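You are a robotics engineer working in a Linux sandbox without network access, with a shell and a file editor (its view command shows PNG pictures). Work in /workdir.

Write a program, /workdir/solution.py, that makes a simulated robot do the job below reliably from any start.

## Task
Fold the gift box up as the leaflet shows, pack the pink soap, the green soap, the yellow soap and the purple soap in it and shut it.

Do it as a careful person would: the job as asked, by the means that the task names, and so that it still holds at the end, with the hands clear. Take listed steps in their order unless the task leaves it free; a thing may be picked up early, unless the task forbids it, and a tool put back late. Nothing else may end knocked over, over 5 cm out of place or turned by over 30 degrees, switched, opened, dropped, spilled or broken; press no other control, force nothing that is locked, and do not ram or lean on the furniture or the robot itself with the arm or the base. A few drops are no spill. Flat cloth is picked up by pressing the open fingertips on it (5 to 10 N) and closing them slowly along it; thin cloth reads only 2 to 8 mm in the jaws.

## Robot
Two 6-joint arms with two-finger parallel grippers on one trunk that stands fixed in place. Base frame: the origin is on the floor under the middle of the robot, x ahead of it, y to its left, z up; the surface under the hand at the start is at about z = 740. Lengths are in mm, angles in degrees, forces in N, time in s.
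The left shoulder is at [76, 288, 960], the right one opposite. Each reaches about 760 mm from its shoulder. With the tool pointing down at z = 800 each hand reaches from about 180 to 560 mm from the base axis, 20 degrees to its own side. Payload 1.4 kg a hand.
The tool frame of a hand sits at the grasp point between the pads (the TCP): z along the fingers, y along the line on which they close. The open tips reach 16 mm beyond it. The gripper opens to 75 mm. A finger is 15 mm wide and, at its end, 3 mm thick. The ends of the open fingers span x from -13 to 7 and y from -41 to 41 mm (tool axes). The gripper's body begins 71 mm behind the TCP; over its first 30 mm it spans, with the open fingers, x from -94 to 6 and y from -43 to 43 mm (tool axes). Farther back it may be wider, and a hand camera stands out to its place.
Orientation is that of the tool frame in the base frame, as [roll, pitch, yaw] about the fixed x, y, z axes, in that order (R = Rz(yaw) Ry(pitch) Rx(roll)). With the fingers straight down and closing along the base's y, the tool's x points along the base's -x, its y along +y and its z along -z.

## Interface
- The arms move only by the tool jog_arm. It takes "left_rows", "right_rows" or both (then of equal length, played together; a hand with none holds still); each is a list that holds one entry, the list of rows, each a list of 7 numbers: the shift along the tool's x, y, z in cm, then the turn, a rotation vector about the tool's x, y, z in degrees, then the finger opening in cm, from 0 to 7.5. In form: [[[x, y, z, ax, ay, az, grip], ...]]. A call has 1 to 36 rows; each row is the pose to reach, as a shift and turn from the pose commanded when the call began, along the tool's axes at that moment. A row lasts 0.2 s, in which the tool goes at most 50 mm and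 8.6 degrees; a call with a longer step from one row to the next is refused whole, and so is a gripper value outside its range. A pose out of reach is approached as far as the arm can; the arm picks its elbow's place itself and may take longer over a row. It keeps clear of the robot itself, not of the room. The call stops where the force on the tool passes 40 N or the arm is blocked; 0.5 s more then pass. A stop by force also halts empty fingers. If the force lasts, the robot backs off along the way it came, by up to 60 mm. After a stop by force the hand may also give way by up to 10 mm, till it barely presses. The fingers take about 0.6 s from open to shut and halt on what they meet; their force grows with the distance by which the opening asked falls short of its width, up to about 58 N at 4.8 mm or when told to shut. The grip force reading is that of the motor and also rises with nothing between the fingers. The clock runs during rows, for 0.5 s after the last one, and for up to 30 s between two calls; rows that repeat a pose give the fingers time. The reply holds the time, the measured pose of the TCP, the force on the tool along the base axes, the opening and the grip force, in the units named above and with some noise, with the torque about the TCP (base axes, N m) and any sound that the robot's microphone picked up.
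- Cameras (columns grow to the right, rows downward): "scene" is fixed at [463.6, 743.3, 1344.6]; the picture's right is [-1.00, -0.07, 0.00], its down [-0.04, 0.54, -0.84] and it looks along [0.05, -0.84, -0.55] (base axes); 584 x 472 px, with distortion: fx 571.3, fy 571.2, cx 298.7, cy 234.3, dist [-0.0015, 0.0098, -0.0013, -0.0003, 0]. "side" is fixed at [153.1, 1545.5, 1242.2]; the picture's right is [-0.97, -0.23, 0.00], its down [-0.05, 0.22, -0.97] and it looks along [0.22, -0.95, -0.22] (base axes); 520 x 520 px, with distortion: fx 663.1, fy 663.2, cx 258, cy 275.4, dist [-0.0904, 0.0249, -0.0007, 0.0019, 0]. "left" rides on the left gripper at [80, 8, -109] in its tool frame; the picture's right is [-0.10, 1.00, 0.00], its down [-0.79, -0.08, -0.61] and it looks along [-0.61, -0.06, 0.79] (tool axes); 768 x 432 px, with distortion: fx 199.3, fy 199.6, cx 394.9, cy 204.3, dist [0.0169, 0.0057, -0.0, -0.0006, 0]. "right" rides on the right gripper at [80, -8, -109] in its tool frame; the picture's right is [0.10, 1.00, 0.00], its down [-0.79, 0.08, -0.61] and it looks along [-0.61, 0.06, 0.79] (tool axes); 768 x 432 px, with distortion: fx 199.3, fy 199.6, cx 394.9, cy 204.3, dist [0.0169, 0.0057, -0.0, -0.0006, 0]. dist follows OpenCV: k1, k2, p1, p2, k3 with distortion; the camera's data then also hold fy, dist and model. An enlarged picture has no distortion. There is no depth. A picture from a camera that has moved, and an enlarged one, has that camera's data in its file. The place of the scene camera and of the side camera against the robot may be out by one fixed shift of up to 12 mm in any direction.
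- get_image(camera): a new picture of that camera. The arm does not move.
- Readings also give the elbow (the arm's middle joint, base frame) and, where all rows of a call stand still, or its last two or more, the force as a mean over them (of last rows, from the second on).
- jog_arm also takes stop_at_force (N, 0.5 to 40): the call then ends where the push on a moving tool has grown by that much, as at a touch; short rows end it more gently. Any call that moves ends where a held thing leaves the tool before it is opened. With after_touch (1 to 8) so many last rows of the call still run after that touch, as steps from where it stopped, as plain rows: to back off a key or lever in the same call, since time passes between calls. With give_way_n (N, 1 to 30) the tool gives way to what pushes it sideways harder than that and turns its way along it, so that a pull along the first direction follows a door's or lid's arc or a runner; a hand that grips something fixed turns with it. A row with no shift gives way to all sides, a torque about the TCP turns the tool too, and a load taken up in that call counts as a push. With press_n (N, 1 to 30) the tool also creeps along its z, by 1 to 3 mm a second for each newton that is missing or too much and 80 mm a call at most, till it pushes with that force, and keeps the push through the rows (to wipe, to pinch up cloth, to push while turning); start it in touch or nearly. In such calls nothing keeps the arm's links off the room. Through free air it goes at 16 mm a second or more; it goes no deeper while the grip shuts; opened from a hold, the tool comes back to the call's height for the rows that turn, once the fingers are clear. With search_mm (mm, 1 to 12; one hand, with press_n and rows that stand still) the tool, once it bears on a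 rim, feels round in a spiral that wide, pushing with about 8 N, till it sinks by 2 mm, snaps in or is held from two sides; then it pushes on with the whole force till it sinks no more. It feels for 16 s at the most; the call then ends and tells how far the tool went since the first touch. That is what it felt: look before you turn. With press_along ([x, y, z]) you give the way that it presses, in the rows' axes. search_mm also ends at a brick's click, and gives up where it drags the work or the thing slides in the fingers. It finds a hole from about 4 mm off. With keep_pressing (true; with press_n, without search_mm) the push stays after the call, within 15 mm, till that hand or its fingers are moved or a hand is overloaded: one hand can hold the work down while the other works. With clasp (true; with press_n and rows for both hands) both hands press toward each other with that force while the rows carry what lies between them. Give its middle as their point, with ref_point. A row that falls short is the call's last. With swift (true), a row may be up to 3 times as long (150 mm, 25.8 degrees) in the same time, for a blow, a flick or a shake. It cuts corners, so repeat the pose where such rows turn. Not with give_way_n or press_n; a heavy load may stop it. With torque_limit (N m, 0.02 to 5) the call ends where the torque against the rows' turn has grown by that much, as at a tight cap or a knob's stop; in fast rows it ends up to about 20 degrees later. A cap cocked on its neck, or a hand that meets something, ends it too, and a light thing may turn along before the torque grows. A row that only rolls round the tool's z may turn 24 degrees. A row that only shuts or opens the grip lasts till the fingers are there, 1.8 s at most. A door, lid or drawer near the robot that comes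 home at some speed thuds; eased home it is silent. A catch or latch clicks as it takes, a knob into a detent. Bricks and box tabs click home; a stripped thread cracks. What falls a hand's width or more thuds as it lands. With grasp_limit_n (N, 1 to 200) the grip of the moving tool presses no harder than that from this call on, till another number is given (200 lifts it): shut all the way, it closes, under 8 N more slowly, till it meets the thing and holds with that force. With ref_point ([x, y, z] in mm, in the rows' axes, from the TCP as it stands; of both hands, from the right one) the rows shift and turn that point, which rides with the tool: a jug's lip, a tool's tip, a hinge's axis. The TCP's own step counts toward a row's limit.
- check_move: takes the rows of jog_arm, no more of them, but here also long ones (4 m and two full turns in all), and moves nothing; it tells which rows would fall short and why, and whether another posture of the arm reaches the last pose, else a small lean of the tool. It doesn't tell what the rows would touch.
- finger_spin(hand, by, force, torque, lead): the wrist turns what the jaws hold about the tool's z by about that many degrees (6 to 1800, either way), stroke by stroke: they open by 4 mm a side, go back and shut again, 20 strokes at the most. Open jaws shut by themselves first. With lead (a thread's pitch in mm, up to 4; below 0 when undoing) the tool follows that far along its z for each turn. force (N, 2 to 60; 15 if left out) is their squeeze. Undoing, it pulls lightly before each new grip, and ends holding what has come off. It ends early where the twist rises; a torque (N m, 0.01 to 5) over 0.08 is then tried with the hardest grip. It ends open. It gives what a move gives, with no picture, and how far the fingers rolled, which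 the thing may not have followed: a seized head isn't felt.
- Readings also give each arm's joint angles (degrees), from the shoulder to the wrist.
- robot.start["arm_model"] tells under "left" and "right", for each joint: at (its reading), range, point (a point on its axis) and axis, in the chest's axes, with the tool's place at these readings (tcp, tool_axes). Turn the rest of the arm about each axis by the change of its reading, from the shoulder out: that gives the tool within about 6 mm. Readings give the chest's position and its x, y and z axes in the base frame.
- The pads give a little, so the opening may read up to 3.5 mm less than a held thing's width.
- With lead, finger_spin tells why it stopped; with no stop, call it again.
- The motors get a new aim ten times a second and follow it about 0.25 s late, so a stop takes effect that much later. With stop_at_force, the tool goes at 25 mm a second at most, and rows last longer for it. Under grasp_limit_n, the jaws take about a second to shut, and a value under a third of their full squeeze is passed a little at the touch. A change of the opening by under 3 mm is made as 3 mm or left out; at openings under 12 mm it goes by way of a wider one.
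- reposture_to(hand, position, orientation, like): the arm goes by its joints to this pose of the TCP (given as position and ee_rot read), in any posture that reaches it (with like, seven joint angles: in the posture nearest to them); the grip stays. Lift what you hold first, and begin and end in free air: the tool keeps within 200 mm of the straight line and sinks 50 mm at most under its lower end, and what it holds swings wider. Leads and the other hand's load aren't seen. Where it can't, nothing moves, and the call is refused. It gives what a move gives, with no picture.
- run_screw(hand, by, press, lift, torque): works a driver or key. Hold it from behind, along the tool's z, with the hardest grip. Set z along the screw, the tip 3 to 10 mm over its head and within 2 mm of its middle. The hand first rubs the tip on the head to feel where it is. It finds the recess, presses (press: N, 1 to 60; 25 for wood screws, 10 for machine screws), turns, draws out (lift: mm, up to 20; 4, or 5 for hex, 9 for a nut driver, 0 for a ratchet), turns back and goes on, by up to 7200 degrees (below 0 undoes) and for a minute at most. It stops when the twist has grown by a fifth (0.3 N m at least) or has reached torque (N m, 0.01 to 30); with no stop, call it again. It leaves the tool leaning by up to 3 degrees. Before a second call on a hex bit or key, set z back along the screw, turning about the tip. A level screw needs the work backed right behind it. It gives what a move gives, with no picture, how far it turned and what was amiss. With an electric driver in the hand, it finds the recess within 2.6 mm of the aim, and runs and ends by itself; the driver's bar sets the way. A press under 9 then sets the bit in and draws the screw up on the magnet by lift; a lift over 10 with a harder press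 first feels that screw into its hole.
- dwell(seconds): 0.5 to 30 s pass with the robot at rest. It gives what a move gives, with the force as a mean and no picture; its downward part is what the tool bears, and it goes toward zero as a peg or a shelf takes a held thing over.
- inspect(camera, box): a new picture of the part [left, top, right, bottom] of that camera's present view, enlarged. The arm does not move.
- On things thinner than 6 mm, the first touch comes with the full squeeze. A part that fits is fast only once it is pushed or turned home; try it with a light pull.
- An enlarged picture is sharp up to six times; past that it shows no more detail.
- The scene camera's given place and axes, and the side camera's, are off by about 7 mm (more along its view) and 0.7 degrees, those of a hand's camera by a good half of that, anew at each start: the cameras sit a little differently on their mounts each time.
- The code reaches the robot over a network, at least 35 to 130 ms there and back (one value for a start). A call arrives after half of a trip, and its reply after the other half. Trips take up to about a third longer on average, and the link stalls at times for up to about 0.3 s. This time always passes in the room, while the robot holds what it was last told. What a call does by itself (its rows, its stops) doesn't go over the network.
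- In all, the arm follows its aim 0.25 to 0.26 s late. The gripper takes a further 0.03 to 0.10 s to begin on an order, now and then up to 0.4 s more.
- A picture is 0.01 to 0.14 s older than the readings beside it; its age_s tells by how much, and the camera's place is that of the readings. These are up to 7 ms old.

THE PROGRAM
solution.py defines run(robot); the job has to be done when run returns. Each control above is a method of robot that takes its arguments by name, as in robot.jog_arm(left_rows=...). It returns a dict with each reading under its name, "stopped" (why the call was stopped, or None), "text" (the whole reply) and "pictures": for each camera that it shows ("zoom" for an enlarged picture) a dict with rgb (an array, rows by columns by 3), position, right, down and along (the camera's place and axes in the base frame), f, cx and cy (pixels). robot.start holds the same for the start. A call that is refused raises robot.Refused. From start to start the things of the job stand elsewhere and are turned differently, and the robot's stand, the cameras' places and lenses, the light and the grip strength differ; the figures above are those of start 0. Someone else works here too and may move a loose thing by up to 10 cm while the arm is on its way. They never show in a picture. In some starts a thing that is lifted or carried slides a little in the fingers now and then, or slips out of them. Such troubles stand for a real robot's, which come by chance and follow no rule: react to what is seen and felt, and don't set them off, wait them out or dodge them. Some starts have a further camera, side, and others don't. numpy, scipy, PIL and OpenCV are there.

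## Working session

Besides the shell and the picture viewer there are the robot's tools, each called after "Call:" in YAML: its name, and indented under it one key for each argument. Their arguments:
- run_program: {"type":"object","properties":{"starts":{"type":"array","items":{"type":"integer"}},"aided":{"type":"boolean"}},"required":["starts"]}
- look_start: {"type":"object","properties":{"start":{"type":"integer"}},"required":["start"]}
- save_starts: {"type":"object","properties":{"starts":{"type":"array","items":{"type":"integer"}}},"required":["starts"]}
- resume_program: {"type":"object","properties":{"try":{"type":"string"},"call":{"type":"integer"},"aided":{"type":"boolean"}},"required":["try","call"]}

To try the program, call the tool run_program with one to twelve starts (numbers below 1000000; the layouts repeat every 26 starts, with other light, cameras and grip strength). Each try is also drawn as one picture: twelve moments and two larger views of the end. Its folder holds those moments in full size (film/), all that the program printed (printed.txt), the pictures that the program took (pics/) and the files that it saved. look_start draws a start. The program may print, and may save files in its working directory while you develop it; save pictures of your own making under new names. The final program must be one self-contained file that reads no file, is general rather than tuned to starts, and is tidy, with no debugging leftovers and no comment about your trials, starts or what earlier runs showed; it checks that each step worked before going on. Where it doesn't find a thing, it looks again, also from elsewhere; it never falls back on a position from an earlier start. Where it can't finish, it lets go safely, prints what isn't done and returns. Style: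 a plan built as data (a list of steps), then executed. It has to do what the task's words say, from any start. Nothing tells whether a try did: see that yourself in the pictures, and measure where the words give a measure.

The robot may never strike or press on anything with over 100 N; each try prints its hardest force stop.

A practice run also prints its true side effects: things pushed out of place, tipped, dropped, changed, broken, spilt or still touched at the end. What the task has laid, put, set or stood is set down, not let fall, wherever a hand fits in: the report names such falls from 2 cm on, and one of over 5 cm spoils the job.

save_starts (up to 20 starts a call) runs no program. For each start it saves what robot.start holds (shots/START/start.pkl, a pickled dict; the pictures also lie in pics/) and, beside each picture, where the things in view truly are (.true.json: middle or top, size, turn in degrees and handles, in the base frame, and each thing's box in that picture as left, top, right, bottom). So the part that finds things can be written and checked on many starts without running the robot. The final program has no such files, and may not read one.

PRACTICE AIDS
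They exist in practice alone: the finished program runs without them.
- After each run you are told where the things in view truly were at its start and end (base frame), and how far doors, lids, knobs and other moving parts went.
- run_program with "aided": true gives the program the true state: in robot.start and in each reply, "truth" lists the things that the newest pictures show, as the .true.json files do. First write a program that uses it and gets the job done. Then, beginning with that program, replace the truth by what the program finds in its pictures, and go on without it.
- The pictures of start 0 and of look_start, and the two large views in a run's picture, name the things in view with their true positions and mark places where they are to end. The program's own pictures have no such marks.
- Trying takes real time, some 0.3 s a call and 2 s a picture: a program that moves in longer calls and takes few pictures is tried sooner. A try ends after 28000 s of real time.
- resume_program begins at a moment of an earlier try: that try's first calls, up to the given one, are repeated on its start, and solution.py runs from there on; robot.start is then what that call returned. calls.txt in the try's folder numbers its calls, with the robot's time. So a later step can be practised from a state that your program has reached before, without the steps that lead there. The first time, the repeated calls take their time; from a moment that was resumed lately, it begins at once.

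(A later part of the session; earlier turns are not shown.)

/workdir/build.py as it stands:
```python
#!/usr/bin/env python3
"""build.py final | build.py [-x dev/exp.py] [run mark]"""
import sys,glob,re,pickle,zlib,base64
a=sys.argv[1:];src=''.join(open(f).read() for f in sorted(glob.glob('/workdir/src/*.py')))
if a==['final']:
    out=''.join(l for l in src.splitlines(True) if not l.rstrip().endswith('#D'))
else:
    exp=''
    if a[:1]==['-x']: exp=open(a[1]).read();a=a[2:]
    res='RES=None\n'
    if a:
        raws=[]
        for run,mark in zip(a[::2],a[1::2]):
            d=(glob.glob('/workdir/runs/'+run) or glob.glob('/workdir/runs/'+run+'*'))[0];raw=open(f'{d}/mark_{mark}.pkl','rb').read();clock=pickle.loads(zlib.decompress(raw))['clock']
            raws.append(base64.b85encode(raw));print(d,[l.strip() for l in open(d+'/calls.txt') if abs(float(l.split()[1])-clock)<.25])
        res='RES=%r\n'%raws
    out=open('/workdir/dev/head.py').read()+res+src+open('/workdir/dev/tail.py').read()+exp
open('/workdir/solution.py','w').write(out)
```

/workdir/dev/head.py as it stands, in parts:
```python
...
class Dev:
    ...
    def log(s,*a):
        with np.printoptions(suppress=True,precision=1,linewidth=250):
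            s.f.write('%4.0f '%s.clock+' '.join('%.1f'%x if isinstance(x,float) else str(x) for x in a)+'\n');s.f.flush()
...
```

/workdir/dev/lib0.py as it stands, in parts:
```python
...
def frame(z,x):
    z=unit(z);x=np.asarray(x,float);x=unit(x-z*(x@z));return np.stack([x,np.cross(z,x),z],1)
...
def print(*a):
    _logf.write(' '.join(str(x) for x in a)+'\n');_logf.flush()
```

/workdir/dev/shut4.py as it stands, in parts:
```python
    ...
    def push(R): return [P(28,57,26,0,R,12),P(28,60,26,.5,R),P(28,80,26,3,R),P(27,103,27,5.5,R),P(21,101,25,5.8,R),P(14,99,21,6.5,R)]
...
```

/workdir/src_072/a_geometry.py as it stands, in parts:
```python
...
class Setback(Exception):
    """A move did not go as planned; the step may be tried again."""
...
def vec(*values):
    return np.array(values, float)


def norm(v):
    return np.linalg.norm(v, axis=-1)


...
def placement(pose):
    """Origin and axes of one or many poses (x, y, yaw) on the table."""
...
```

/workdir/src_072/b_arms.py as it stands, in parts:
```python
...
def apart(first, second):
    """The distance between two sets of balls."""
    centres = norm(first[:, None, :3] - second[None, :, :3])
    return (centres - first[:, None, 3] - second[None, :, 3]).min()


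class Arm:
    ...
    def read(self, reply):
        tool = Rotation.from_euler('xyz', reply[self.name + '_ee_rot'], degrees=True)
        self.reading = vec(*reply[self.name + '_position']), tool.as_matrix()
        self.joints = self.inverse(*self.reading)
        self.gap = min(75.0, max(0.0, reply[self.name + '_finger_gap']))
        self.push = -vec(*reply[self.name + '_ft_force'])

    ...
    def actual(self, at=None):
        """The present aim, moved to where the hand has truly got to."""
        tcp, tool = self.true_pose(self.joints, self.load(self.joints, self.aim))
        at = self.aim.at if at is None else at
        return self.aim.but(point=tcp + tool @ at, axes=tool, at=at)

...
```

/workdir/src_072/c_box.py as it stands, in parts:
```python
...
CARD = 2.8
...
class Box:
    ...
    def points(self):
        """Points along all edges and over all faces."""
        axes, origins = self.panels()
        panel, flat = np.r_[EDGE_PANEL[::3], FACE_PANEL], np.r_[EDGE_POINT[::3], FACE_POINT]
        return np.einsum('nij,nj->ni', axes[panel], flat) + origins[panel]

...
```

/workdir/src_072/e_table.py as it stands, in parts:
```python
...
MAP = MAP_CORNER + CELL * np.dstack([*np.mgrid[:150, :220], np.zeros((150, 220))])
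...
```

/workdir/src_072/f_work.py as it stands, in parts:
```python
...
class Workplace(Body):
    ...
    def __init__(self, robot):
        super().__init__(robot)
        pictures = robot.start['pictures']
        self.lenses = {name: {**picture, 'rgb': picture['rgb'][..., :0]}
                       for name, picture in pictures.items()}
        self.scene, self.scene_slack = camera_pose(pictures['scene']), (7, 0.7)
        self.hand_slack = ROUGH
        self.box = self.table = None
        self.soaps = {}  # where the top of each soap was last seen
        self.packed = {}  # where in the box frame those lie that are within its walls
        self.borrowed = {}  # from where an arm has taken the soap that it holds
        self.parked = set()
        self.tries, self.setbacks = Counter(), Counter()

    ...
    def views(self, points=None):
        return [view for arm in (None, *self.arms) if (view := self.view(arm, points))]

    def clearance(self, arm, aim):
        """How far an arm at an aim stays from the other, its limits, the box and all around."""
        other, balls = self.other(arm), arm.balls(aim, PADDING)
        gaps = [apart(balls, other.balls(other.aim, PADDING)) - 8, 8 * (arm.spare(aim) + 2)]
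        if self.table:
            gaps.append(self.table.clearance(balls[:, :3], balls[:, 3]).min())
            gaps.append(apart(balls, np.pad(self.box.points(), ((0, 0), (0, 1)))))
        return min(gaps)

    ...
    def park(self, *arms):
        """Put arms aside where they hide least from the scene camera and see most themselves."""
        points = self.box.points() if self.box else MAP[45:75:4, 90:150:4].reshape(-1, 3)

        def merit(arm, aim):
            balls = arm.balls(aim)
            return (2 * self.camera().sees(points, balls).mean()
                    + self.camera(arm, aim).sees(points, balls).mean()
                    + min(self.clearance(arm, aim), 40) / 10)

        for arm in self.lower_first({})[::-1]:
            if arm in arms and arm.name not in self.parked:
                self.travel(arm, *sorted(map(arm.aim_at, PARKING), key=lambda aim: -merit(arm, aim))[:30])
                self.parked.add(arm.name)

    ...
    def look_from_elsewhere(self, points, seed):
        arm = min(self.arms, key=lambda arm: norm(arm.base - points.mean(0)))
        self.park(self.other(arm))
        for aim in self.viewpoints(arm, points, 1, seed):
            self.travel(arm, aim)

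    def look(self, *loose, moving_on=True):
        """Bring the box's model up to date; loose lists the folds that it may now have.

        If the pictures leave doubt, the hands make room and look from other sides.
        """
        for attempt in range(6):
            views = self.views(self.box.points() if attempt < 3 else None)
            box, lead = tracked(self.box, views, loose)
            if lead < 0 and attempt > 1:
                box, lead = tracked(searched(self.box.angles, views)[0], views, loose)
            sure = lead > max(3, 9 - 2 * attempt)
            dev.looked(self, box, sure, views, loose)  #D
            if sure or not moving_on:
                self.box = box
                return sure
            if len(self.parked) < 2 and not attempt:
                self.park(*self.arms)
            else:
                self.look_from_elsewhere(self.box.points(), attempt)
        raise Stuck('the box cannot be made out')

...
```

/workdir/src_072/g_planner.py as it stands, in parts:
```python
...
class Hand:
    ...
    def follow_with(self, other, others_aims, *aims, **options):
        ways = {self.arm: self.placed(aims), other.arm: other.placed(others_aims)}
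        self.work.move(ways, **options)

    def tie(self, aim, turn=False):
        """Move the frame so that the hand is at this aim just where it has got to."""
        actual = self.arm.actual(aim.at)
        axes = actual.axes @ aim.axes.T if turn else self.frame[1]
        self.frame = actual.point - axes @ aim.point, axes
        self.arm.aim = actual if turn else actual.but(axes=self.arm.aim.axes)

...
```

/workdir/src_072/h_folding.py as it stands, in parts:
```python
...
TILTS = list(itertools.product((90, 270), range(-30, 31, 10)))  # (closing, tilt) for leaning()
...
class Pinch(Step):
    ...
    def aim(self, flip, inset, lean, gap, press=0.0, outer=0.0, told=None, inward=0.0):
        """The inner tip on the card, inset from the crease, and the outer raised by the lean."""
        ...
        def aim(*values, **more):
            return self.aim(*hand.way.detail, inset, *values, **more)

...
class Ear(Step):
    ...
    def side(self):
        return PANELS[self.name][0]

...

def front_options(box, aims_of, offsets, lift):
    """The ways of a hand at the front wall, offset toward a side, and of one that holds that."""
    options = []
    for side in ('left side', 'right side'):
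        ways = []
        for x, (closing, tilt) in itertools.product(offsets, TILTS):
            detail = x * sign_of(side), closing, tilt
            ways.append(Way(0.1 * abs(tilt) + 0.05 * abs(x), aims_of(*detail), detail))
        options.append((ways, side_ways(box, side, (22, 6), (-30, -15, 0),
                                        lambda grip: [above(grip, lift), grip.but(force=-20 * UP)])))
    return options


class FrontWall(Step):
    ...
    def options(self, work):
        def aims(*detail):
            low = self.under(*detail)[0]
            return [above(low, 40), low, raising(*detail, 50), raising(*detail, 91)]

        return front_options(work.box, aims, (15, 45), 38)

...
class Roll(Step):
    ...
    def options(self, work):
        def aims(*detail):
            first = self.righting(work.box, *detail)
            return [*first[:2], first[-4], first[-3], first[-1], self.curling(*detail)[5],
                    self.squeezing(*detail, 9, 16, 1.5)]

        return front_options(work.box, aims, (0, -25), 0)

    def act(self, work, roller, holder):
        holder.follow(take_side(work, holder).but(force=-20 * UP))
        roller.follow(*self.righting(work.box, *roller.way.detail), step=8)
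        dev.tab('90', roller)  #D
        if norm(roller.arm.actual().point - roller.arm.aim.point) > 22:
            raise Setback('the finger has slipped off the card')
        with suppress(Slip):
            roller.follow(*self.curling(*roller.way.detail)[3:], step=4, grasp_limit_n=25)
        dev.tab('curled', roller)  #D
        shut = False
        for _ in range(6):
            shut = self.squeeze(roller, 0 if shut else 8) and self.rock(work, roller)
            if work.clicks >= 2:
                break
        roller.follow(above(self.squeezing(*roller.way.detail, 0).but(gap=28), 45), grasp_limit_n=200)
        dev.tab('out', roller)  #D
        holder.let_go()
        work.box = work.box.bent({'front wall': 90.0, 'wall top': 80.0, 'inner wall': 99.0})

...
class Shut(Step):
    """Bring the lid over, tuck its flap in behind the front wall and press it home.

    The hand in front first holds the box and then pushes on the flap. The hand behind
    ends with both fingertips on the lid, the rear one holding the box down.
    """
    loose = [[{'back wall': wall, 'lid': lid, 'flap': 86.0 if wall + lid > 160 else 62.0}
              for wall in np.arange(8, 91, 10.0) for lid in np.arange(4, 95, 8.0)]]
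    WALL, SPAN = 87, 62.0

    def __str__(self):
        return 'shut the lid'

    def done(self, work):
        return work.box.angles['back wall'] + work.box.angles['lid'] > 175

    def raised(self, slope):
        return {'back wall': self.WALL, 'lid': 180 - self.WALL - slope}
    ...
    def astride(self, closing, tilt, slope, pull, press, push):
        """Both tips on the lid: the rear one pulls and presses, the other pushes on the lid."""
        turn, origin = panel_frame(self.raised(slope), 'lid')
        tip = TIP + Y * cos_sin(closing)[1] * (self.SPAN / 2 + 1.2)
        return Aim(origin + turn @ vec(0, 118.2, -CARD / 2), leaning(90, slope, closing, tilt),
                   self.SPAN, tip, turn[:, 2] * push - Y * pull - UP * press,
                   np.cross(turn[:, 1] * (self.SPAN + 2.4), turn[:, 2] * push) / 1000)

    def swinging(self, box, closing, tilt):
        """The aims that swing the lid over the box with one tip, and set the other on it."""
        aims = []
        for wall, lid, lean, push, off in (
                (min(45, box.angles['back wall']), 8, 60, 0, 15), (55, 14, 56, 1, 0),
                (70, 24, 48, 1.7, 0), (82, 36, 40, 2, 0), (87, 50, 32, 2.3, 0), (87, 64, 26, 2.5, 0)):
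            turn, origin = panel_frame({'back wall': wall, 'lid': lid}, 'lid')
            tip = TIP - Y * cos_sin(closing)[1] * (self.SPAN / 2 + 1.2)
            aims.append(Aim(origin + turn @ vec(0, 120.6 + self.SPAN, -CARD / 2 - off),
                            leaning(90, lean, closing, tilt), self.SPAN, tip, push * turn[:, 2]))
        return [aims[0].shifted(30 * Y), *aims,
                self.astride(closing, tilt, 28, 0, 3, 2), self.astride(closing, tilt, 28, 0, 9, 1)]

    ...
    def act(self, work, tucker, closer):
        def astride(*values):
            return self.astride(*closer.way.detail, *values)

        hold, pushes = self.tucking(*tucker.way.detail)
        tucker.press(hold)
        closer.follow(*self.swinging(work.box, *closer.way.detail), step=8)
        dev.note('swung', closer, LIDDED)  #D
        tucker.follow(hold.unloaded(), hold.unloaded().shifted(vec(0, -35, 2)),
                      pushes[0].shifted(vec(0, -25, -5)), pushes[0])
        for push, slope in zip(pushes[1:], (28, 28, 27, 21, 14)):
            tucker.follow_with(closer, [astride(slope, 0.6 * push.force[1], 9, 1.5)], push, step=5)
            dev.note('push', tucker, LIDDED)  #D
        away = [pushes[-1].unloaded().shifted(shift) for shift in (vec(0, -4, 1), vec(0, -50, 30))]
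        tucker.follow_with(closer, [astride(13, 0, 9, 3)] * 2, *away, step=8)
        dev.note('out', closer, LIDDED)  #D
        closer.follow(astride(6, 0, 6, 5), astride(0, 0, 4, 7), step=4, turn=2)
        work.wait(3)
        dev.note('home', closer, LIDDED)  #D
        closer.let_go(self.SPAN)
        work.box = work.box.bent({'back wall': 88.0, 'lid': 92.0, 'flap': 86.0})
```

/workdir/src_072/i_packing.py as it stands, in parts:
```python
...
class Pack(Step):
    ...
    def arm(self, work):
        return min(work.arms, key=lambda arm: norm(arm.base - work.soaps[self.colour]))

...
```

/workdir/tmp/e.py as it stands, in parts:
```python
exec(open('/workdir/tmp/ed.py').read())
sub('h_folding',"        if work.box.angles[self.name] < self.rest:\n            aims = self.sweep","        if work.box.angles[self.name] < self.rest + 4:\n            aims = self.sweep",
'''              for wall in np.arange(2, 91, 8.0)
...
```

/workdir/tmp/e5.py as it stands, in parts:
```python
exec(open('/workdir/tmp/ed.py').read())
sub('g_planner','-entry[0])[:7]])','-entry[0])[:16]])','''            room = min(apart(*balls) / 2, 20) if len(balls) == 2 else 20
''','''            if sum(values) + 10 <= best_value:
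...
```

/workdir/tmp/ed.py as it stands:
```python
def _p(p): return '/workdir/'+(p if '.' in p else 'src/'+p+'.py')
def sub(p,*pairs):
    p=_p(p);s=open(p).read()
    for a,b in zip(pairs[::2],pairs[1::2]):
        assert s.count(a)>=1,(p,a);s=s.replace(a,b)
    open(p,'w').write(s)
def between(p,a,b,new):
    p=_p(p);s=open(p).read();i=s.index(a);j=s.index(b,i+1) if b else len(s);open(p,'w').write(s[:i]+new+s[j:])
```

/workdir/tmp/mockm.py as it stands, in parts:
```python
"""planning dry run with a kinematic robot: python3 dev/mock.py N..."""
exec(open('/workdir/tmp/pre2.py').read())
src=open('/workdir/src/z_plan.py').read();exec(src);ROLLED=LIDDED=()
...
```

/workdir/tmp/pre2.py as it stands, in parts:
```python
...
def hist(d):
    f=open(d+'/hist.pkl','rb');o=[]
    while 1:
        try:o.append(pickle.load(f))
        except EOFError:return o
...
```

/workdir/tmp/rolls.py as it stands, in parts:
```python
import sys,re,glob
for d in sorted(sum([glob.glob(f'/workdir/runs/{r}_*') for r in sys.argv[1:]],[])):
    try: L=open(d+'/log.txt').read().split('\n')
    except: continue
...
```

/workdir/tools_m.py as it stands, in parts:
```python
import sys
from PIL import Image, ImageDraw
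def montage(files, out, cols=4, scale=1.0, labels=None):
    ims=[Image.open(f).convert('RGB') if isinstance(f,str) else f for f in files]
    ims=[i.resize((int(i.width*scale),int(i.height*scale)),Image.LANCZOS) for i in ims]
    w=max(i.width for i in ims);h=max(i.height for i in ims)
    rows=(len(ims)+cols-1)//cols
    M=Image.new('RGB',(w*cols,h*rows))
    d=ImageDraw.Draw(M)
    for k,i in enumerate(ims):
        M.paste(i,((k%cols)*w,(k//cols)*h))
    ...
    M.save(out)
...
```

```bash
cd /workdir; python3 tmp/rolls.py 067 068 069 070 072 073 | cut -c1-190
```

```text
067_27 r[25, 270, 0] cur93/62 | S64 z28 y-55 R74(-5,g9.9) R78(-8,g11.0)* R82(-10,g11.9) op78(-54.1,0.9) ou78(-54.1,1.0)
067_28 l[-25, 270, 30] cur82/50 | S69 z40 y-57 R77(-5,g9.6)* R82(-8,g10.0) op81(-54.1,0.7) ou81(-54.1,0.7)
067_29 l[-25, 270, 20] cur87/69 | S67 z29 y-58 R76(-6,g10.2)* R80(-8,g11.2) op78(-54.1,1.0) ou78(-54.1,1.0)
067_30 r[25, 90, -20] cur94/64 | S72 z28 y-57 R79(-4,g9.9)* R83(-7,g10.9) op82(-54.1,0.5) ou82(-54.1,0.5)
067_32 l[-25, 270, 20] cur91/66 | S67 z29 y-57 R76(-5,g10.0)* R80(-9,g11.4) op78(-54.1,0.9) ou78(-54.1,0.9)
067_32 l[-25, 270, 20] cur78/100 | S69 z27 y-53 R78(-6,g10.0) op76(-54.0,1.2) ou76(-54.0,1.2)
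067_48 r[25, 90, -10] cur93/64 | S67 z29 y-56 R76(-6,g9.9)* R80(-8,g11.2) op80(-54.0,0.7) ou80(-54.0,0.7)
068_33 l[-25, 270, 30] cur89/56 | S68 z40 y-55 R76(-5,g9.4)* R80(-7,g10.1) op79(-54.0,0.8) ou79(-54.0,0.8)
068_34 l[-25, 270, 30] cur87/61 | S64 z39 y-57 R73(-5,g9.5) R77(-7,g10.1)* R80(-10,g10.8) op78(-54.0,1.0) ou78(-54.0,1.0)
068_36 r[0, 90, -10] cur93/66 | S67 z26 y-58 R74(-5,g10.0)* R79(-8,g11.4) op78(-54.0,1.0) ou78(-54.0,1.0)
068_40 r[25, 90, -10] cur96/56 | S69 z31 y-56 R78(-6,g10.1)* R82(-8,g11.0) op81(-54.0,0.6) ou81(-54.0,0.6)
068_41 r[25, 90, 0] cur88/55 | S65 z36 y-57 R74(-6,g9.6) R79(-9,g10.5)* R83(-12,g11.4) op81(-54.0,0.7) ou81(-54.0,0.7)
068_45 r[0, 90, -10] cur94/62 | S69 z28 y-58 R77(-5,g10.1)* R81(-8,g10.8) op80(-54.0,0.7) ou80(-54.0,0.7)
069_46 r[0, 90, -10] cur88/70 | S68 z28 y-59 R74(-5,g9.8) R78(-8,g10.8)* R82(-10,g12.2) op80(-54.0,0.7) ou80(-54.0,0.7)
069_47 r[0, 90, -10] cur92/65 | S66 z26 y-59 R73(-5,g9.8) R78(-8,g10.9)* R82(-11,g12.9) op81(-54.0,0.6) ou81(-54.0,0.6)
069_51 r[0, 90, 0] cur95/64 | S68 z27 y-55 R77(-6,g10.1)* R81(-8,g11.3) op81(-54.0,0.7) ou81(-54.0,0.7)
069_57 l[-25, 270, 20] cur91/65 | S67 z29 y-58 R76(-6,g10.1)* R81(-9,g11.3) op79(-54.0,0.8) ou79(-54.0,0.8)
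069_64 r[-25, 270, 10] cur96/56 | S59 z30 y-59 R69(-6,g9.9) R73(-8,g10.8)* R79(-12,g12.1) op79(-54.0,0.8) ou79(-54.0,0.8)
069_65 l[-25, 270, 20] cur96/61 | S65 z29 y-57 R75(-6,g10.0)* R80(-8,g11.2) op79(-54.0,0.9) ou79(-54.0,0.9)
069_68 r[25, 90, -20] cur90/49 | S68 z37 y-55 R76(-5,g9.6)* R81(-8,g10.4) op80(-54.0,0.8) ou80(-54.0,0.8)
069_70 l[-25, 270, 30] cur88/56 | S68 z38 y-56 R75(-5,g9.6) R79(-7,g10.2)* R82(-9,g10.8) op80(-54.0,0.8) ou80(-54.0,0.8)
069_71 r[0, 90, -10] cur96/59 | S70 z28 y-57 R79(-6,g10.2)* R84(-9,g11.2) op83(-54.0,0.4) ou83(-54.0,0.4)
070_59 l[-25, 270, 30] cur88/58 | S68 z39 y-56 R75(-5,g9.6)* R79(-7,g10.2) op78(-54.1,1.0) ou78(-54.1,1.0)
070_75 r[0, 90, -10] cur96/62 | S66 z27 y-58 R75(-6,g10.2)* R80(-9,g11.5) op80(-54.0,0.8) ou80(-54.0,0.8)
070_83 l[0, 270, 20] cur91/60 | S68 z34 y-57 R78(-6,g10.1)* R82(-8,g10.7) op80(-54.0,0.7) ou80(-54.0,0.7)
070_89 l[-25, 270, 30] cur86/53 | S63 z40 y-57 R69(-5,g9.3) R74(-7,g9.9) R78(-9,g10.6) op76(-54.0,1.2) | S76 z35 y-59 R78(-5,g9.6) R79(-7,g10.2)* R80(-9,g10.9) op78(-54.1,1.0) ou78(-54.1,1.0
070_90 r[-25, 270, 0] cur92/68 | S64 z25 y-59 R74(-6,g10.2) R79(-9,g11.5)* R84(-12,g13.0) op79(-54.0,0.9) ou79(-54.0,0.9)
070_91 l[-25, 270, 20] cur93/64 | S69 z29 y-58 R78(-6,g10.0)* R82(-8,g11.2) op81(-54.0,0.7) ou81(-54.0,0.7)
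073_105 r[0, 90, 20] cur95/59 | S72 z31 y-55* R81(-5,g9.9) op80(-54.0,0.7) ou80(-54.0,0.7)
073_106 r[-25, 90, -20] cur86/71
073_106 r[0, 90, -10] cur36/106 | S60 z31 y-56 R70(-6,g10.1) R74(-9,g11.1)* R80(-12,g12.2) op77(-54.0,1.1) ou77(-54.0,1.1)
073_109 r[-25, 90, -20] cur87/49 | S68 z38 y-59 R76(-5,g9.2)* R80(-8,g10.2) op78(-54.1,0.9) ou78(-54.1,0.9)
073_110 r[-25, 90, -20] cur93/68 | S70 z26 y-59 R77(-5,g10.1)* R82(-8,g11.5) op80(-54.0,0.7) ou80(-54.0,0.7)
073_111 l[-25, 270, 30] cur68/82 | S67 z38 y-56 R70(-5,g9.5) R74(-7,g10.1) R76(-10,g10.9) op70(-54.0,1.8) | S63 z33 y-57 R64(-5,g9.5) R64(-7,g10.1) R63(-9,g10.9) op56(-28.4,13.4)
073_111 l[-25, 270, 30] cur34/107 | S58 z36 y-53 R64(-5,g9.5) R64(-7,g10.1) R64(-10,g10.6) op55(-28.7,13.5) | S61 z33 y-53 R62(-5,g9.2) R62(-7,g9.8) R61(-9,g10.9) op55(-29.3,12.8)
073_111 l[-25, 270, 30] cur33/107 | S57 z38 y-51 R63(-5,g9.2) R64(-7,g9.8) R64(-9,g10.4) op53(-28.1,13.7) | S58 z32 y-53 R60(-4,g9.0) R60(-7,g9.8) R59(-9,g10.6) op52(-30.2,12.1)
073_111 l[-25, 270, 30] cur32/105 | S58 z37 y-52 R64(-5,g9.5) R64(-7,g10.1) R64(-9,g10.6) op56(-30.3,12.0) | S60 z33 y-53 R61(-5,g9.5) R61(-7,g10.1) R61(-10,g10.9) op56(-31.9,10.8)
073_111 l[-25, 270, 30] cur30/104 | S52 z37 y-50 R61(-5,g9.2) R61(-7,g10.1) R60(-10,g10.6) op52(-26.9,14.9) | S58 z32 y-54 R59(-5,g9.2) R59(-7,g10.1) R59(-10,g10.9) op52(-29.9,12.5)
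073_127 r[0, 90, -10] cur93/67 | S67 z26 y-58 R76(-6,g10.1)* R80(-8,g11.3) op78(-54.1,0.9) ou78(-54.1,0.9)
073_127 r[0, 90, -10] cur79/100 | S68 z29 y-56 R76(-6,g10.1) op76(-54.1,1.1) ou76(-54.1,1.1)
```

```bash
cd /workdir; cat > tmp/shuts.py <<'E'
"""shuts.py RUN...: closer z-lag / y-lag and tucker y-lag through each Shut"""
exec(open('/workdir/tmp/pre2.py').read())
import re
for d in sorted(sum([glob.glob(f'/workdir/runs/{r}_*') for r in sys.argv[1:]],[])):
    try: L=open(d+'/log.txt').read().split('\n')
    except: continue
    H=None
    for i,l in enumerate(L):
        if '== shut the' not in l: continue
        yaw=float(l.split('[')[1].split(']')[0].split()[2]);B=placement(vec(0,0,yaw))[1]
        M=[]
        for m in L[i+1:]:
            if '==' in m: break
            M.append(m)
        sw=[m for m in M if ' swung ' in m];out=[m for m in M if ' out ' in m or 'SETBACK' in m]
        if not sw: continue
        t0=float(sw[0].split()[0]);t1=float(out[0].split()[0]) if out else t0+12;c=sw[0].split()[2]=='r'
        H=H or list(hist(d));s=''
        for h in H:
            if t0-.6<=h['r']['clock']<=t1+.6:
                lag=[B.T@(a['aim']['point']-a['actual']['point']) for a in h['arms']]
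                s+=' | %3.0f %3.0f /%3.0f %3.0f'%(lag[c][2],lag[c][1],lag[1-c][1],lag[1-c][2])
        hm=[m for m in M if ' home ' in m]
        print(d.split('/')[-1].replace('_start','_').ljust(8),s,' '.join(re.findall(r'(?:lid|flap)=\d+',hm[0])) if hm else '')
E
python3 tmp/shuts.py 066 067 068 069 070 073
```

```text
066_24    |   3  -3 / -1   0 |   4  -4 /  0  -1 |   5  -4 /  1  -2 |   5  -4 /  1  -1 |   5  -4 /  1  -3 |   4  -5 / -1  -1 |   3  -5 / -2   2 |   3  -8 /  1  -4 lid=95 flap=85
066_26    |   1  -1 / -2  -1 |   1  -1 / -1  -0 |   1  -1 / -2  -2 |   1  -0 /  0   1 |   1  -1 / -5   1 |   1  -1 / -7   2 |   0  -1 / -8   4 |  -0  -1 /  2  -0 lid=94 flap=86
066_35    |   0  -1 / -3  -0 |   0   0 / -1  -1 |   0   0 / -1  -1 |   0   0 / -1  -1 |   0   0 / -4   2 |  -0   0 / -6   2 |  -1  -0 / -7   5 |  -1  -1 /  1   0 lid=94 flap=86
066_43    |   2  -4 / -3  -2 |   3  -4 / -1  -2 |   3  -4 /  0  -2 |   3  -4 /  1  -1 |   3  -4 / -1  -2 |   2  -4 / -2  -0 |   1  -5 / -3   2 |   1  -7 / -1  -0 lid=96 flap=84
067_27    |   2  -1 / -3   0 |   2  -1 /  1   0 |   2  -0 /  2   2 |   2   0 /  2   4 |   1   1 / -2   1 |   1   0 / -5   2 |   1  -1 / -6   4 |   1  -3 /  0   3 lid=94 flap=86
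067_28    |   3  -3 / -1  -3 |   3  -2 /  1   0 |   3  -1 /  2   0 |   3  -1 /  2   3 |   2  -1 / -1  -0 |   2  -1 / -2   0 |   1  -2 / -2   2 |   1  -4 /  3   1 lid=94 flap=85
067_29    |   3  -4 / -3  -1 |   4  -4 / -0  -1 |   4  -4 /  0   0 |   4  -4 /  1   1 |   4  -4 / -1  -2 |   3  -4 / -2   0 |   2  -5 / -2   3 |   3  -8 / -0   1 lid=95 flap=84
067_30    |   3  -3 / -1   1 |   3  -3 /  0   0 |   3  -3 /  3   2 |   3  -2 /  1   2 |   3  -2 / -0  -1 |   2  -2 / -2   1 |   1  -3 / -2   3 |   1  -5 /  1   2 lid=95 flap=85
067_32    |   3  -3 / -1  -2 |   2  -2 / -0  -1 |   3  -2 / -1  -2 |   3  -2 /  0   0 |   2  -2 / -2  -2 |   2  -2 / -2  -1 |   1  -2 / -3   1 |   1  -6 / -1  -1 flap=85 lid=94
067_48    |   2  -4 / -3  -1 |   2  -4 / -2   1 |   2  -3 /  0   0 |   2  -3 /  0   2 |   2  -3 / -3   1 |   1  -3 / -5   2 |   0  -4 / -7   4 |   1  -6 / -1   0 lid=94 flap=85
068_33    |   2  -2 / -2  -1 |   2  -2 / -1  -1 |   2  -1 / -1  -1 |   2  -1 / -2  -1 |   2  -1 / -4  -0 |   1  -1 / -5   1 |   1  -2 / -5   1 |   0  -3 /  0  -0 lid=94 flap=86
068_34    |   2  -4 / -1  -1 |   2  -3 /  2   1 |   1  -2 /  3   1 |   2  -2 /  3   2 |   1  -2 /  0   1 |   1  -2 / -0   1 |  -0  -3 / -1   3 |  -0  -3 /  1   3 lid=94 flap=85
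068_36    |   3  -3 / -2  -1 |   3  -3 /  1  -4 |   3  -2 /  1  -1 |   3  -1 /  2   0 |   3  -1 / -1  -1 |   2  -2 / -3  -1 |   1  -2 / -4   1 |   1  -4 /  2  -5 lid=94 flap=85
068_40    |   2  -3 / -2  -1 |   2  -3 / -1  -1 |   2  -3 /  1  -2 |   2  -3 /  1  -1 |   2  -3 / -3   0 |   2  -3 / -4   1 |   1  -3 / -6   3 |   1  -5 /  1  -1 lid=94 flap=86
068_41    |   2  -2 / -3  -1 |   2  -2 /  1  -0 |   2  -2 /  2  -1 |   2  -2 /  1   4 |   2  -2 / -3   2 |   1  -2 / -6   4 |   0  -3 / -8   6 |   0  -4 /  2   0 lid=94 flap=86
069_46    |   2  -4 / -2  -2 |   2  -3 / -1  -1 |   2  -2 / -1  -1 |   2  -2 /  1  -1 |   3  -2 / -4  -1 |   2  -3 / -6   1 |   1  -3 / -9   2 |   1  -2 / -1  -1 flap=85 lid=94
069_47    |   3  -2 / -2  -2 |   3  -1 /  0   2 |   3  -1 /  1   0 |   3  -2 / -1  -1 |   3  -2 / -3  -2 |   3  -3 / -6   1 |   2  -4 / -8   4 |   1  -3 /  1  -1 lid=94 flap=86
069_51    |   5  -4 / -0  -3 |   5  -4 /  2  -2 |   5  -4 /  2  -2 |   5  -4 /  1   1 |   5  -3 / -1  -2 |   4  -4 / -2  -1 |   4  -4 / -3   1 |   3  -6 /  2  -2 flap=84 lid=96
069_57    |   3  -3 / -2  -1 |   3  -2 / -0  -2 |   3  -2 /  1  -2 |   2  -1 /  1  -1 |   2  -1 / -1  -3 |   2  -1 / -2  -1 |   1  -1 / -2   1 |   1  -4 / -0  -1 flap=85 lid=94
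069_64    |   3  -4 / -1  -1 |   3  -3 /  1   2 |   3  -3 /  1   3 |   3  -2 /  1   3 |   3  -2 / -1  -0 |   2  -3 / -2   0 |   1  -3 / -4   3 |   2  -6 /  1   3 lid=94 flap=85
069_65    |   2  -4 / -2  -0 |   4  -5 / -1  -2 |   4  -4 / -2  -0 |   4  -4 / -1  -1 |   5  -4 / -3  -2 |   4  -5 / -3   0 |   3  -6 / -3   3 |  16  -6 / -0   1 lid=93 flap=87
069_68    |   3  -4 / -1  -2 |   2  -3 / -0  -1 |   2  -3 / -0  -2 |   3  -3 /  0   0 |   3  -2 / -3   0 |   2  -2 / -6   0 |   1  -3 / -7   3 |   1  -5 /  0  -1 lid=94 flap=85
069_70    |   1  -1 / -2   0 |   1  -1 /  0  -0 |   1  -1 /  0  -1 |   1  -0 /  1   0 |   1  -0 / -2   1 |   1  -1 / -4   2 |  -0  -1 / -5   4 |  -0  -3 /  1   3 lid=94 flap=85
069_71    |   2  -4 / -6  -2 |   2  -4 / -2  -0 |   2  -4 / -2  -0 |   2  -4 / -3   1 |   2  -3 / -6  -1 |   2  -3 / -9  -0 |   1  -1 /-10   0 |   0  -3 / -2  -0 lid=94 flap=86
070_75    |   2  -2 / -4  -1 |   1  -2 / -0   2 |   1  -2 /  0  -1 |   1  -2 /  0   2 |   2  -1 / -5   0 |   1  -1 / -7   1 |   0  -2 / -9   3 |   0  -4 /  1   2 flap=86 lid=93
070_90    |   4  -3 / -2  -2 |   4  -3 / -3  -3 |   4  -2 / -1  -1 |   4  -1 / -2  -1 |   4  -2 / -3  -3 |   3  -2 / -4  -3 |   2  -2 / -5  -1 |   2  -5 / -2  -1 lid=94 flap=85
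070_91    |   2  -3 / -1  -1 |   2  -3 /  1   0 |   2  -3 /  0   0 |   2  -4 / -0   1 |   3  -4 / -3   0 |   3  -5 / -4   1 |   2  -6 / -6   3 |   1  -4 / -1  -0 lid=95 flap=85
073_105   |   2  -2 / -3   0 |   2  -2 / -1   1 |   2  -2 /  0   2 |   2  -1 /  1   4 |   2  -1 / -4   2 |   1  -2 / -6   3 |   1  -2 / -8   5 |   1  -4 / -1   1 lid=94 flap=86
073_106   |   5  -3 / -1  -3 |   8  -8 / -1  -5 |  14  -9 / -1  -6 |  16  -9 / -8  -1 |  18  -5 /-21  -6 |  18   0 /-24 -10 |  13  10 /-26 -13 |  12   7 / -2  -6 lid=87 flap=28
073_109   |   2  -4 / -4  -0 |   2  -3 / -0   1 |   2  -3 / -1  -2 |   2  -3 / -1  -1 |   2  -3 / -3  -2 |   2  -4 / -5   1 |   1  -4 / -7   3 |   1  -4 / -0  -1 lid=95 flap=85
073_110   |   2  -2 / -2  -1 |   2  -2 / -1   0 |   2  -1 /  0  -2 |   2  -1 /  1   1 |   2  -0 / -3   0 |   1  -1 / -5   1 |   1  -2 / -8   5 |   1  -2 / -0  -1 flap=86 lid=94
073_127   |   1  -3 / -1  -4 |   1  -3 /  1  -1 |   2  -2 /  1  -1 |   2  -2 /  0  -2 |   2  -2 / -3  -4 |   1  -3 / -6  -1 |   0  -4 / -8   1 |   0  -3 /  1  -2 flap=86 lid=94
```

```bash
cd /workdir; cp -r src src_073 2>/dev/null; cat > tmp/e1.py <<'E'
exec(open('/workdir/tmp/ed.py').read())
sub('h_folding',
'def front_options(box, aims_of, offsets, lift):','def front_options(box, aims_of, offsets, tilts, lift):',
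'in itertools.product(offsets, TILTS):','in itertools.product(offsets, tilts):',
'front_options(work.box, aims, (15, 45), 38)','front_options(work.box, aims, (15, 45), TILTS, 38)',
'''        return front_options(work.box, aims, (0, -25), 0)''',
'''        # Tilted any farther, the fingers would rest their slanted edges on a side.
        return front_options(work.box, aims, (0, -25), [each for each in TILTS if each[1] <= 20], 0)''',
'''    WALL, SPAN = 87, 62.0
''','''    WALL = 88  # the back wall's angle meanwhile
    REAR, SPAN = 122.0, 62.0  # the rear fingertip's place on the flat lid, and the fingers' opening
''',
'vec(0, 118.2, -CARD / 2)','vec(0, self.REAR, -CARD / 2)',
'vec(0, 120.6 + self.SPAN, -CARD / 2 - off)','vec(0, self.REAR + self.SPAN + 2.4, -CARD / 2 - off)',
'''self.astride(closing, tilt, 28, 0, 3, 2), self.astride(closing, tilt, 28, 0, 9, 1)]''',
'''self.astride(closing, tilt, 28, 0.5, 3, 1.7), self.astride(closing, tilt, 28, 1.2, 9, 0.7)]''',
'''            tucker.follow_with(closer, [astride(slope, 0.6 * push.force[1], 9, 1.5)], push, step=5)
''','''            if closer.short()[2] > 10 or tucker.short()[1] < -14:
                raise Setback('a finger has slipped off the lid')
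            pull = max(1.2, 0.6 * push.force[1])
            tucker.follow_with(closer, [astride(slope, pull, 9, 1.1)], push, step=5)
''',
'''        if norm(roller.arm.actual().point - roller.arm.aim.point) > 22:''','''        if norm(roller.short()) > 22:''')
sub('g_planner','''    def tie(self, aim, turn=False):''','''    def short(self):
        """The way from where the hand has got to, to its aim."""
        return (self.arm.aim.point - self.arm.actual().point) @ self.frame[1]

    def tie(self, aim, turn=False):''')
sub('f_work',
'''        self.box = self.table = None
''','''        self.box = self.table = None
        self.doubts = []  # other shapes that the box may have, as long as the pictures leave doubt
''',
'''    def clearance(self, arm, aim):''','''    def box_points(self):
        return np.vstack([box.points() for box in (self.box, *self.doubts)])

    def clearance(self, arm, aim):''',
'gaps.append(apart(balls, np.pad(self.box.points(), ((0, 0), (0, 1)))))','gaps.append(apart(balls, np.pad(self.box_points(), ((0, 0), (0, 1)))))',
'points = self.box.points() if self.box else MAP','points = self.box_points() if self.box else MAP',
'views = self.views(self.box.points() if attempt < 3 else None)','views = self.views(self.box_points() if attempt < 3 else None)',
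'''                self.box = box
                return sure
''','''                self.box, self.doubts = box, []
                return sure
            self.doubts = [box]
''',
'self.look_from_elsewhere(self.box.points(), attempt)','self.look_from_elsewhere(self.box_points(), attempt)')
E
python3 tmp/e1.py && ./build.py && time ./mockall
```

```text
0:6 1:5 2:6 3:6 4:6 5:4 6:5 7:6 8:5 9:4 10:4 11:8 12:6 13:9 14:6 15:7 16:7 17:6 18:6 19:6 20:8 21:5 22:6 23:5 24:5 25:6 real	7m46.006s
user	14m57.539s
sys	0m6.285s
```

```bash
cd /workdir; cat src/d_vision.py
```

```text
# ---------------------------------------------------------------- seeing the box

EVERY_EDGE = np.ones(len(EDGE_PANEL), bool)
CORNERS = np.vstack(OUTLINES)
CORNER_PANEL = np.repeat(np.arange(len(NAMES)), [len(outline) for outline in OUTLINES])
CORNER_STARTS = np.cumsum([len(outline) for outline in OUTLINES])[:-1]
COARSE, FINE = (30, 20, 12, 8, 5, 3, 2), (10, 7, 5, 3, 2)  # how far off edges are sought, in turn
SHRINK = 3  # silhouettes are compared in pictures this much smaller


def camera_pose(picture):
    u, _, v = np.linalg.svd(np.stack([picture[key] for key in ('right', 'down', 'along')], 1))
    return vec(*picture['position']), u @ v


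def sample(image, pixels, outside=0):
    grid = np.asarray(pixels, np.float32)
    values = cv2.remap(image, grid.reshape(-1, 1, 2) if grid.ndim == 2 else grid, None,
                       cv2.INTER_LINEAR, borderValue=outside)
    return values.reshape(grid.shape[:-1] + image.shape[2:])


class Camera:
    """A pinhole camera at a place in the base frame."""

    def __init__(self, picture, eye, axes):
        self.eye, self.axes = eye, axes
        self.focal = picture['f']
        self.centre = vec(picture['cx'], picture['cy'])
        self.size = vec(*picture['rgb'].shape[1::-1])

    def depth(self, points):
        return (points - self.eye) @ self.axes[:, 2]

    def pixels(self, points):
        local = (points - self.eye) @ self.axes
        flat = local[..., :2] / np.maximum(local[..., 2:], 10)
        return np.clip(flat * self.focal + self.centre, -9000, 9000)

    def covers(self, points):
        pixels = self.pixels(points)
        return (self.depth(points) > 20) & ((pixels > 2) & (pixels < self.size - 3)).all(-1)

    def sees(self, points, balls):
        """Which points lie in the picture and behind none of the balls."""
        rays, middles = points - self.eye, balls[:, :3] - self.eye
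        along = rays / norm(rays)[:, None] @ middles.T
        behind = (along > 0) & (norm(middles) ** 2 - along ** 2 < (balls[:, 3] + 5) ** 2)
        behind &= (norm(middles) > 1.5 * balls[:, 3]) & (along < norm(rays)[:, None])
        return self.covers(points) & ~behind.any(1)


class View(Camera):
    """An enlarged picture with the robot masked out.

    slack is by how many mm and degrees its camera may lie off the given place.
    """

    def __init__(self, picture, eye, axes, balls, slack):
        super().__init__(picture, eye, axes)
        self.picture, self.balls, self.slack = picture, balls, np.repeat(slack, 3)
        self.rgb = cv2.GaussianBlur(picture['rgb'].astype(np.float32), (0, 0), 0.7)
        self.clear = (picture['rgb'].max(2) > 0).astype(np.float32)
        self.mask_out(balls)
        red, green, blue = np.moveaxis(self.rgb, 2, 0)
        glare = np.clip((red - 232) / 16, 0, 1) * np.clip((blue - green + 6) / 5, 0, 1)
        red = red + glare * np.maximum(1.22 * green - red, 0)
        level = cv2.blur(cv2.dilate(red, np.ones((9, 9), np.uint8)), (5, 5)) + 25
        self.shades = np.dstack([np.maximum((red - green) / level, -0.06), red / level,
                                 cv2.erode(self.clear, np.ones((3, 3), np.uint8))])
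        pink = (red - green - np.maximum(green - blue, 0)) / (red + 25)
        self.pink = cv2.resize(np.clip((pink - 0.06) / 0.06, -1, 1) * self.clear, None,
                               fx=1 / SHRINK, fy=1 / SHRINK, interpolation=cv2.INTER_AREA)

    def mask_out(self, balls):
        turn = np.radians(np.arange(0, 360, 30))[:, None]
        for *middle, radius in balls:
            ray = middle - self.eye
            if norm(ray) > 1.5 * radius and self.depth(vec(*middle)) > -radius / 2:
                x, y, _ = tool_axes(ray, self.axes @ vec(0.8, 0.6, 0)).T
                rim = self.pixels(middle + (1.1 * radius + 3) * (np.cos(turn) * x + np.sin(turn) * y))
                cv2.fillConvexPoly(self.clear, cv2.convexHull(rim.astype(np.int32)), 0)

    def silhouette(self, panels):
        axes, origins = panels
        corners = np.einsum('nij,nj->ni', axes[CORNER_PANEL], CORNERS) + origins[CORNER_PANEL]
        pixels = np.rint(((self.pixels(corners) + 0.5) / SHRINK - 0.5) * 8).astype(np.int32)
        mask = np.zeros(self.pink.shape, np.uint8)
        for outline in np.split(pixels, CORNER_STARTS):
            cv2.fillPoly(mask, [outline], 1, shift=3)
        return mask

    def overlap(self, panels):
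        """The pink less the other area within the box's outline, in units of 150 square mm."""
        pixel = SHRINK * (self.eye[2] - TABLE) / max(0.5, -self.axes[2, 2]) / self.focal
        return self.pink[self.silhouette(panels) > 0].sum() * pixel ** 2 / 150

    def hidden(self, panels, points, own):
        axes, origins = panels
        eye = np.einsum('kji,kj->ki', axes, self.eye - origins)[:, None]
        rays = (points - self.eye) @ axes
        part = (np.sign(eye[..., 2]) * CARD / 2 - eye[..., 2]) / (rays[..., 2] + 1e-9)
        panel = np.arange(len(NAMES))[:, None]
        covers = panel_at(eye + rays * part[..., None]) == panel
        before = (part > 0) & (part < 1 - 2.5 / norm(points - self.eye))
        return (covers & before & (panel != own)).any(0)

    def edges(self, panels, chosen, reach, steps):
        """Look for the chosen edges of the box within `reach` mm of where they should be.

        For each edge point in sight this gives its index, its place, the direction across it,
        the pixels per mm there, and how far off and how clearly an edge shows.
        """
        axes, origins = panels
        height = ((self.eye - origins) * axes[:, :, 2]).sum(1)
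        face = np.sign(height)
        crease = EDGE_NEIGHBOUR >= 0
        index = np.flatnonzero(chosen & (~crease | (face[EDGE_PANEL] < face[EDGE_NEIGHBOUR])))
        panel = EDGE_PANEL[index]
        flat = EDGE_POINT[index] + EDGE_OUT[index] * crease[index, None] * 0.8
        flat[:, 2] = face[panel] * CARD / 2
        points = np.einsum('nij,nj->ni', axes[panel], flat) + origins[panel]
        out = np.einsum('nij,nj->ni', axes[panel], EDGE_OUT[index])
        across = np.cross(points - self.eye, np.cross(axes[panel, :, 2], out))
        across *= (np.sign((across * out).sum(1)) / norm(across))[:, None]
        pixels, normals = self.pixels(points), across @ self.axes[:, :2] / self.focal
        scale = 1 / (np.maximum(self.depth(points), 1) * norm(normals) + 1e-9)
        normals /= norm(normals)[:, None] + 1e-9
        keep = self.covers(points) & (abs(height[panel]) > 0.12 * norm(points - self.eye))
        if keep.any():
            keep[keep] = sample(self.clear, pixels[keep]) > 0.99
            keep[keep] = ~self.hidden(panels, points[keep], panel[keep])
        if reach > 7 and keep.any():
            beyond = pixels[keep, None] + (normals * scale[:, None])[keep, None] * [[6], [reach]]
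            keep[keep] = ~sample(self.silhouette(panels), beyond / SHRINK).any(1)
        if not keep.any():
            return None
        pixels, normals, scale = pixels[keep, None], normals[keep, None], scale[keep]
        span = np.maximum(reach * scale, 1.5)[:, None]
        places = np.linspace(-1, 1, 2 * steps + 1)
        half = np.maximum(1.0, span / steps)
        inner, outer = (sample(self.shades, pixels + normals * (span * places + d)[..., None])
                        for d in (-half, half))
        fall = inner - outer
        strength = np.maximum(fall[..., 0], 0.35 * abs(fall[..., 1]))
        strength *= (inner[..., 0] > 0.06) & (np.minimum(inner[..., 2], outer[..., 2]) > 0.99)
        best = (strength * (1 - 0.15 * places ** 2)).argmax(1)
        clarity = np.minimum(strength[np.arange(len(best)), best] / 0.11, 1)
        return index[keep], points[keep], across[keep], scale, places[best] * span[:, 0] / scale, clarity


def likeness(box, views, chosen=EVERY_EDGE):
    """How well the pictures bear a box out, by its outline and by the chosen edges."""
    panels, total = box.panels(), 0.0
    for view in views:
        total += view.overlap(panels)
        found = view.edges(panels, chosen, 1.6, 2) if chosen.any() else None
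        if found:
            total += (found[-1] - 0.4).sum()
    return total


def support(box, views):
    """For each panel, how many of its edge points should be in sight and how many show."""
    due, shown = np.zeros((2, len(NAMES)))
    for view in views:
        found = view.edges(box.panels(), EVERY_EDGE, 1.6, 3)
        if found:
            np.add.at(due, EDGE_PANEL[found[0]], 1)
            np.add.at(shown, EDGE_PANEL[found[0]], found[-1] > 0.55)
    return due, shown


def climbed(value, start, scale):
    """The nearest maximum of a function of three numbers, by steps that begin at their scale."""
    moves = np.vstack([np.diag(scale), -np.diag(scale)])
    best, step = value(start), 1.0
    while step > 0.1:
        values = [value(start + move * step) for move in moves]
        if max(values) > best:
            start, best = start + moves[np.argmax(values)] * step, max(values)
        else:
            step /= 2
    return start


def slid(box, views):
    """Slide and turn a box until its outline covers the most pink."""
    def value(pose):
        moved = Box(pose, box.angles)
        return likeness(moved, views, ~EVERY_EDGE) - 0.1 * moved.distance(box)

    return Box(climbed(value, box.pose, [24, 24, 9.6]), box.angles)


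def swivel(view, box):
    """Turn the camera of a view until the box's outline covers the most pink."""
    axes, panels = view.axes, box.panels()

    def value(turn):
        view.axes = axes @ rot(turn)
        return view.pink[view.silhouette(panels) > 0].sum() - 3 * norm(turn)

    view.axes = axes @ rot(climbed(value, ZERO, [3, 3, 3]))


def searched(angles, views):
    """The likeliest places of a box anywhere on the table."""
    boxes = [Box(vec(*pose), angles) for pose in itertools.product(
        range(260, 720, 65), range(-150, 450, 65), range(-180, 180, 30))]
    boxes.sort(key=lambda box: -likeness(box, views, ~EVERY_EDGE))
    boxes = [slid(box, views) for box in boxes[:10]]
    return sorted(boxes, key=lambda box: -likeness(box, views, ~EVERY_EDGE))


def edges_of(names):
    """The edges that move with any of these creases."""
    return MOVED_BY[:, [INDEX[name] for name in names]].any(1)[EDGE_PANEL]


def refined(box, views, reaches, pose_slack=30.0, chosen=EVERY_EDGE):
    """Fit the box, and each camera within its slack, to the edges in the pictures.

    Creases that have never been folded stay flat. The cameras are moved in place.
    Also gives the information matrix of the last camera.
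    """
    count = 3 + len(NAMES)
    slack = np.concatenate([[pose_slack] * 3, [5 if box.angles[name] else 1e-6 for name in NAMES],
                            *(view.slack for view in views)])
    total = np.zeros(len(slack))
    for reach in reaches:
        axes, origins = panels = box.panels()
        hinge_axes = np.einsum('kij,kj->ki', axes, CREASE_AXES) * np.pi / 180
        hinges = np.einsum('kij,kj->ki', axes, CREASE_POINTS) + origins
        rows, misses, noises = [np.zeros((0, len(slack)))], [[]], [[]]
        for k, view in enumerate(views):
            found = view.edges(panels, chosen, reach, 14)
            if found:
                index, points, across, scale, miss, _ = (part[found[-1] > 0.5] for part in found)
                row = np.zeros((len(index), len(slack)))
                row[:, :2] = across[:, :2]
                row[:, 2] = np.cross(points - origins[0], across)[:, 2] * np.pi / 180
                swing = np.cross(hinge_axes, points[:, None] - hinges)
                row[:, 3:count] = (swing * across[:, None]).sum(2) * MOVED_BY[EDGE_PANEL[index]]
                row[:, count + 6 * k:][:, :6] = -np.c_[
                    across, np.cross(points - view.eye, across) * np.pi / 180]
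                rows.append(row)
                misses.append(miss)
                noises.append(np.hypot(0.4 / scale, 0.2 + reach / 8))
        rows, misses, noises = map(np.concatenate, (rows, misses, noises))
        change = np.zeros(len(slack))
        for width in (4, 2.5, 2):
            weights = 1 / (1 + ((misses - rows @ change) / noises / width) ** 2) ** 2 / noises ** 2 / 4
            information = rows.T @ (rows * weights[:, None])
            change = np.linalg.solve(information + np.diag(slack ** -2.0),
                                     rows.T @ (weights * misses) - total / slack ** 2)
        total += change
        box = Box(box.pose + change[:3], {name: box.angles[name] and box.angles[name] + turn
                                          for name, turn in zip(NAMES, change[3:])})
        for view, shift in zip(views, change[count:].reshape(-1, 6)):
            view.eye, view.axes = view.eye + shift[:3], rot(shift[3:]) @ view.axes
    return box, information[-6:, -6:]


def any_angle(name):
    """All the folds that one crease may have."""
    return [{name: angle} for angle in np.arange(1, 131, 3.0)]


def swept(box, views, folds):
    """Try some folds in turn. Also tells by how much the best beats all unlike it."""
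    names, angles = list(folds[0]), np.array([list(fold.values()) for fold in folds])
    values = np.array([likeness(box.bent(fold), views, edges_of(names)) for fold in folds])
    values -= np.minimum(abs(angles - [box.angles[name] for name in names]).max(1) / 12, 3)
    best = values.argmax()
    return box.bent(folds[best]), values[best] - values[abs(angles - angles[best]).max(1) > 14].max()


def tracked(box, views, loose):
    """Fit the box anew, with one out of each loose list of folds.

    Also tells by how much these folds beat the others; that is below 0 if nothing fits.
    """
    steady = ~edges_of([name for folds in loose for name in folds[0]])
    cameras = [(view.eye, view.axes) for view in views]
    for start, reaches in ((box, FINE), (slid(box, views), COARSE)):
        for view, camera in zip(views, cameras):
            view.eye, view.axes = camera
        found, _ = refined(start, views, reaches, chosen=steady)
        leads = []
        for folds in loose:
            found, lead = swept(found, views, folds)
            leads.append(lead)
        found, _ = refined(found, views, FINE[1:])
        due, shown = support(found, views)
        dev.fit = '%d %.2f %s' % (due.sum(), shown.sum() / max(1, due.sum()), np.round(leads).astype(int))  #D
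        if shown.sum() > max(60, 0.55 * due.sum()):
            return found, min(leads, default=np.inf)
    return box, -1
```

```bash
cd /workdir; ./build.py final; cp solution.py tmp/final_074.py; cp -r src src_074; python3 -c "
import ast;ast.parse(open('solution.py').read())"; grep -n "dev\.\|#D" solution.py | head; python3 -m pyflakes solution.py 2>/dev/null; wc -l solution.py
```

```text
2477 solution.py
```

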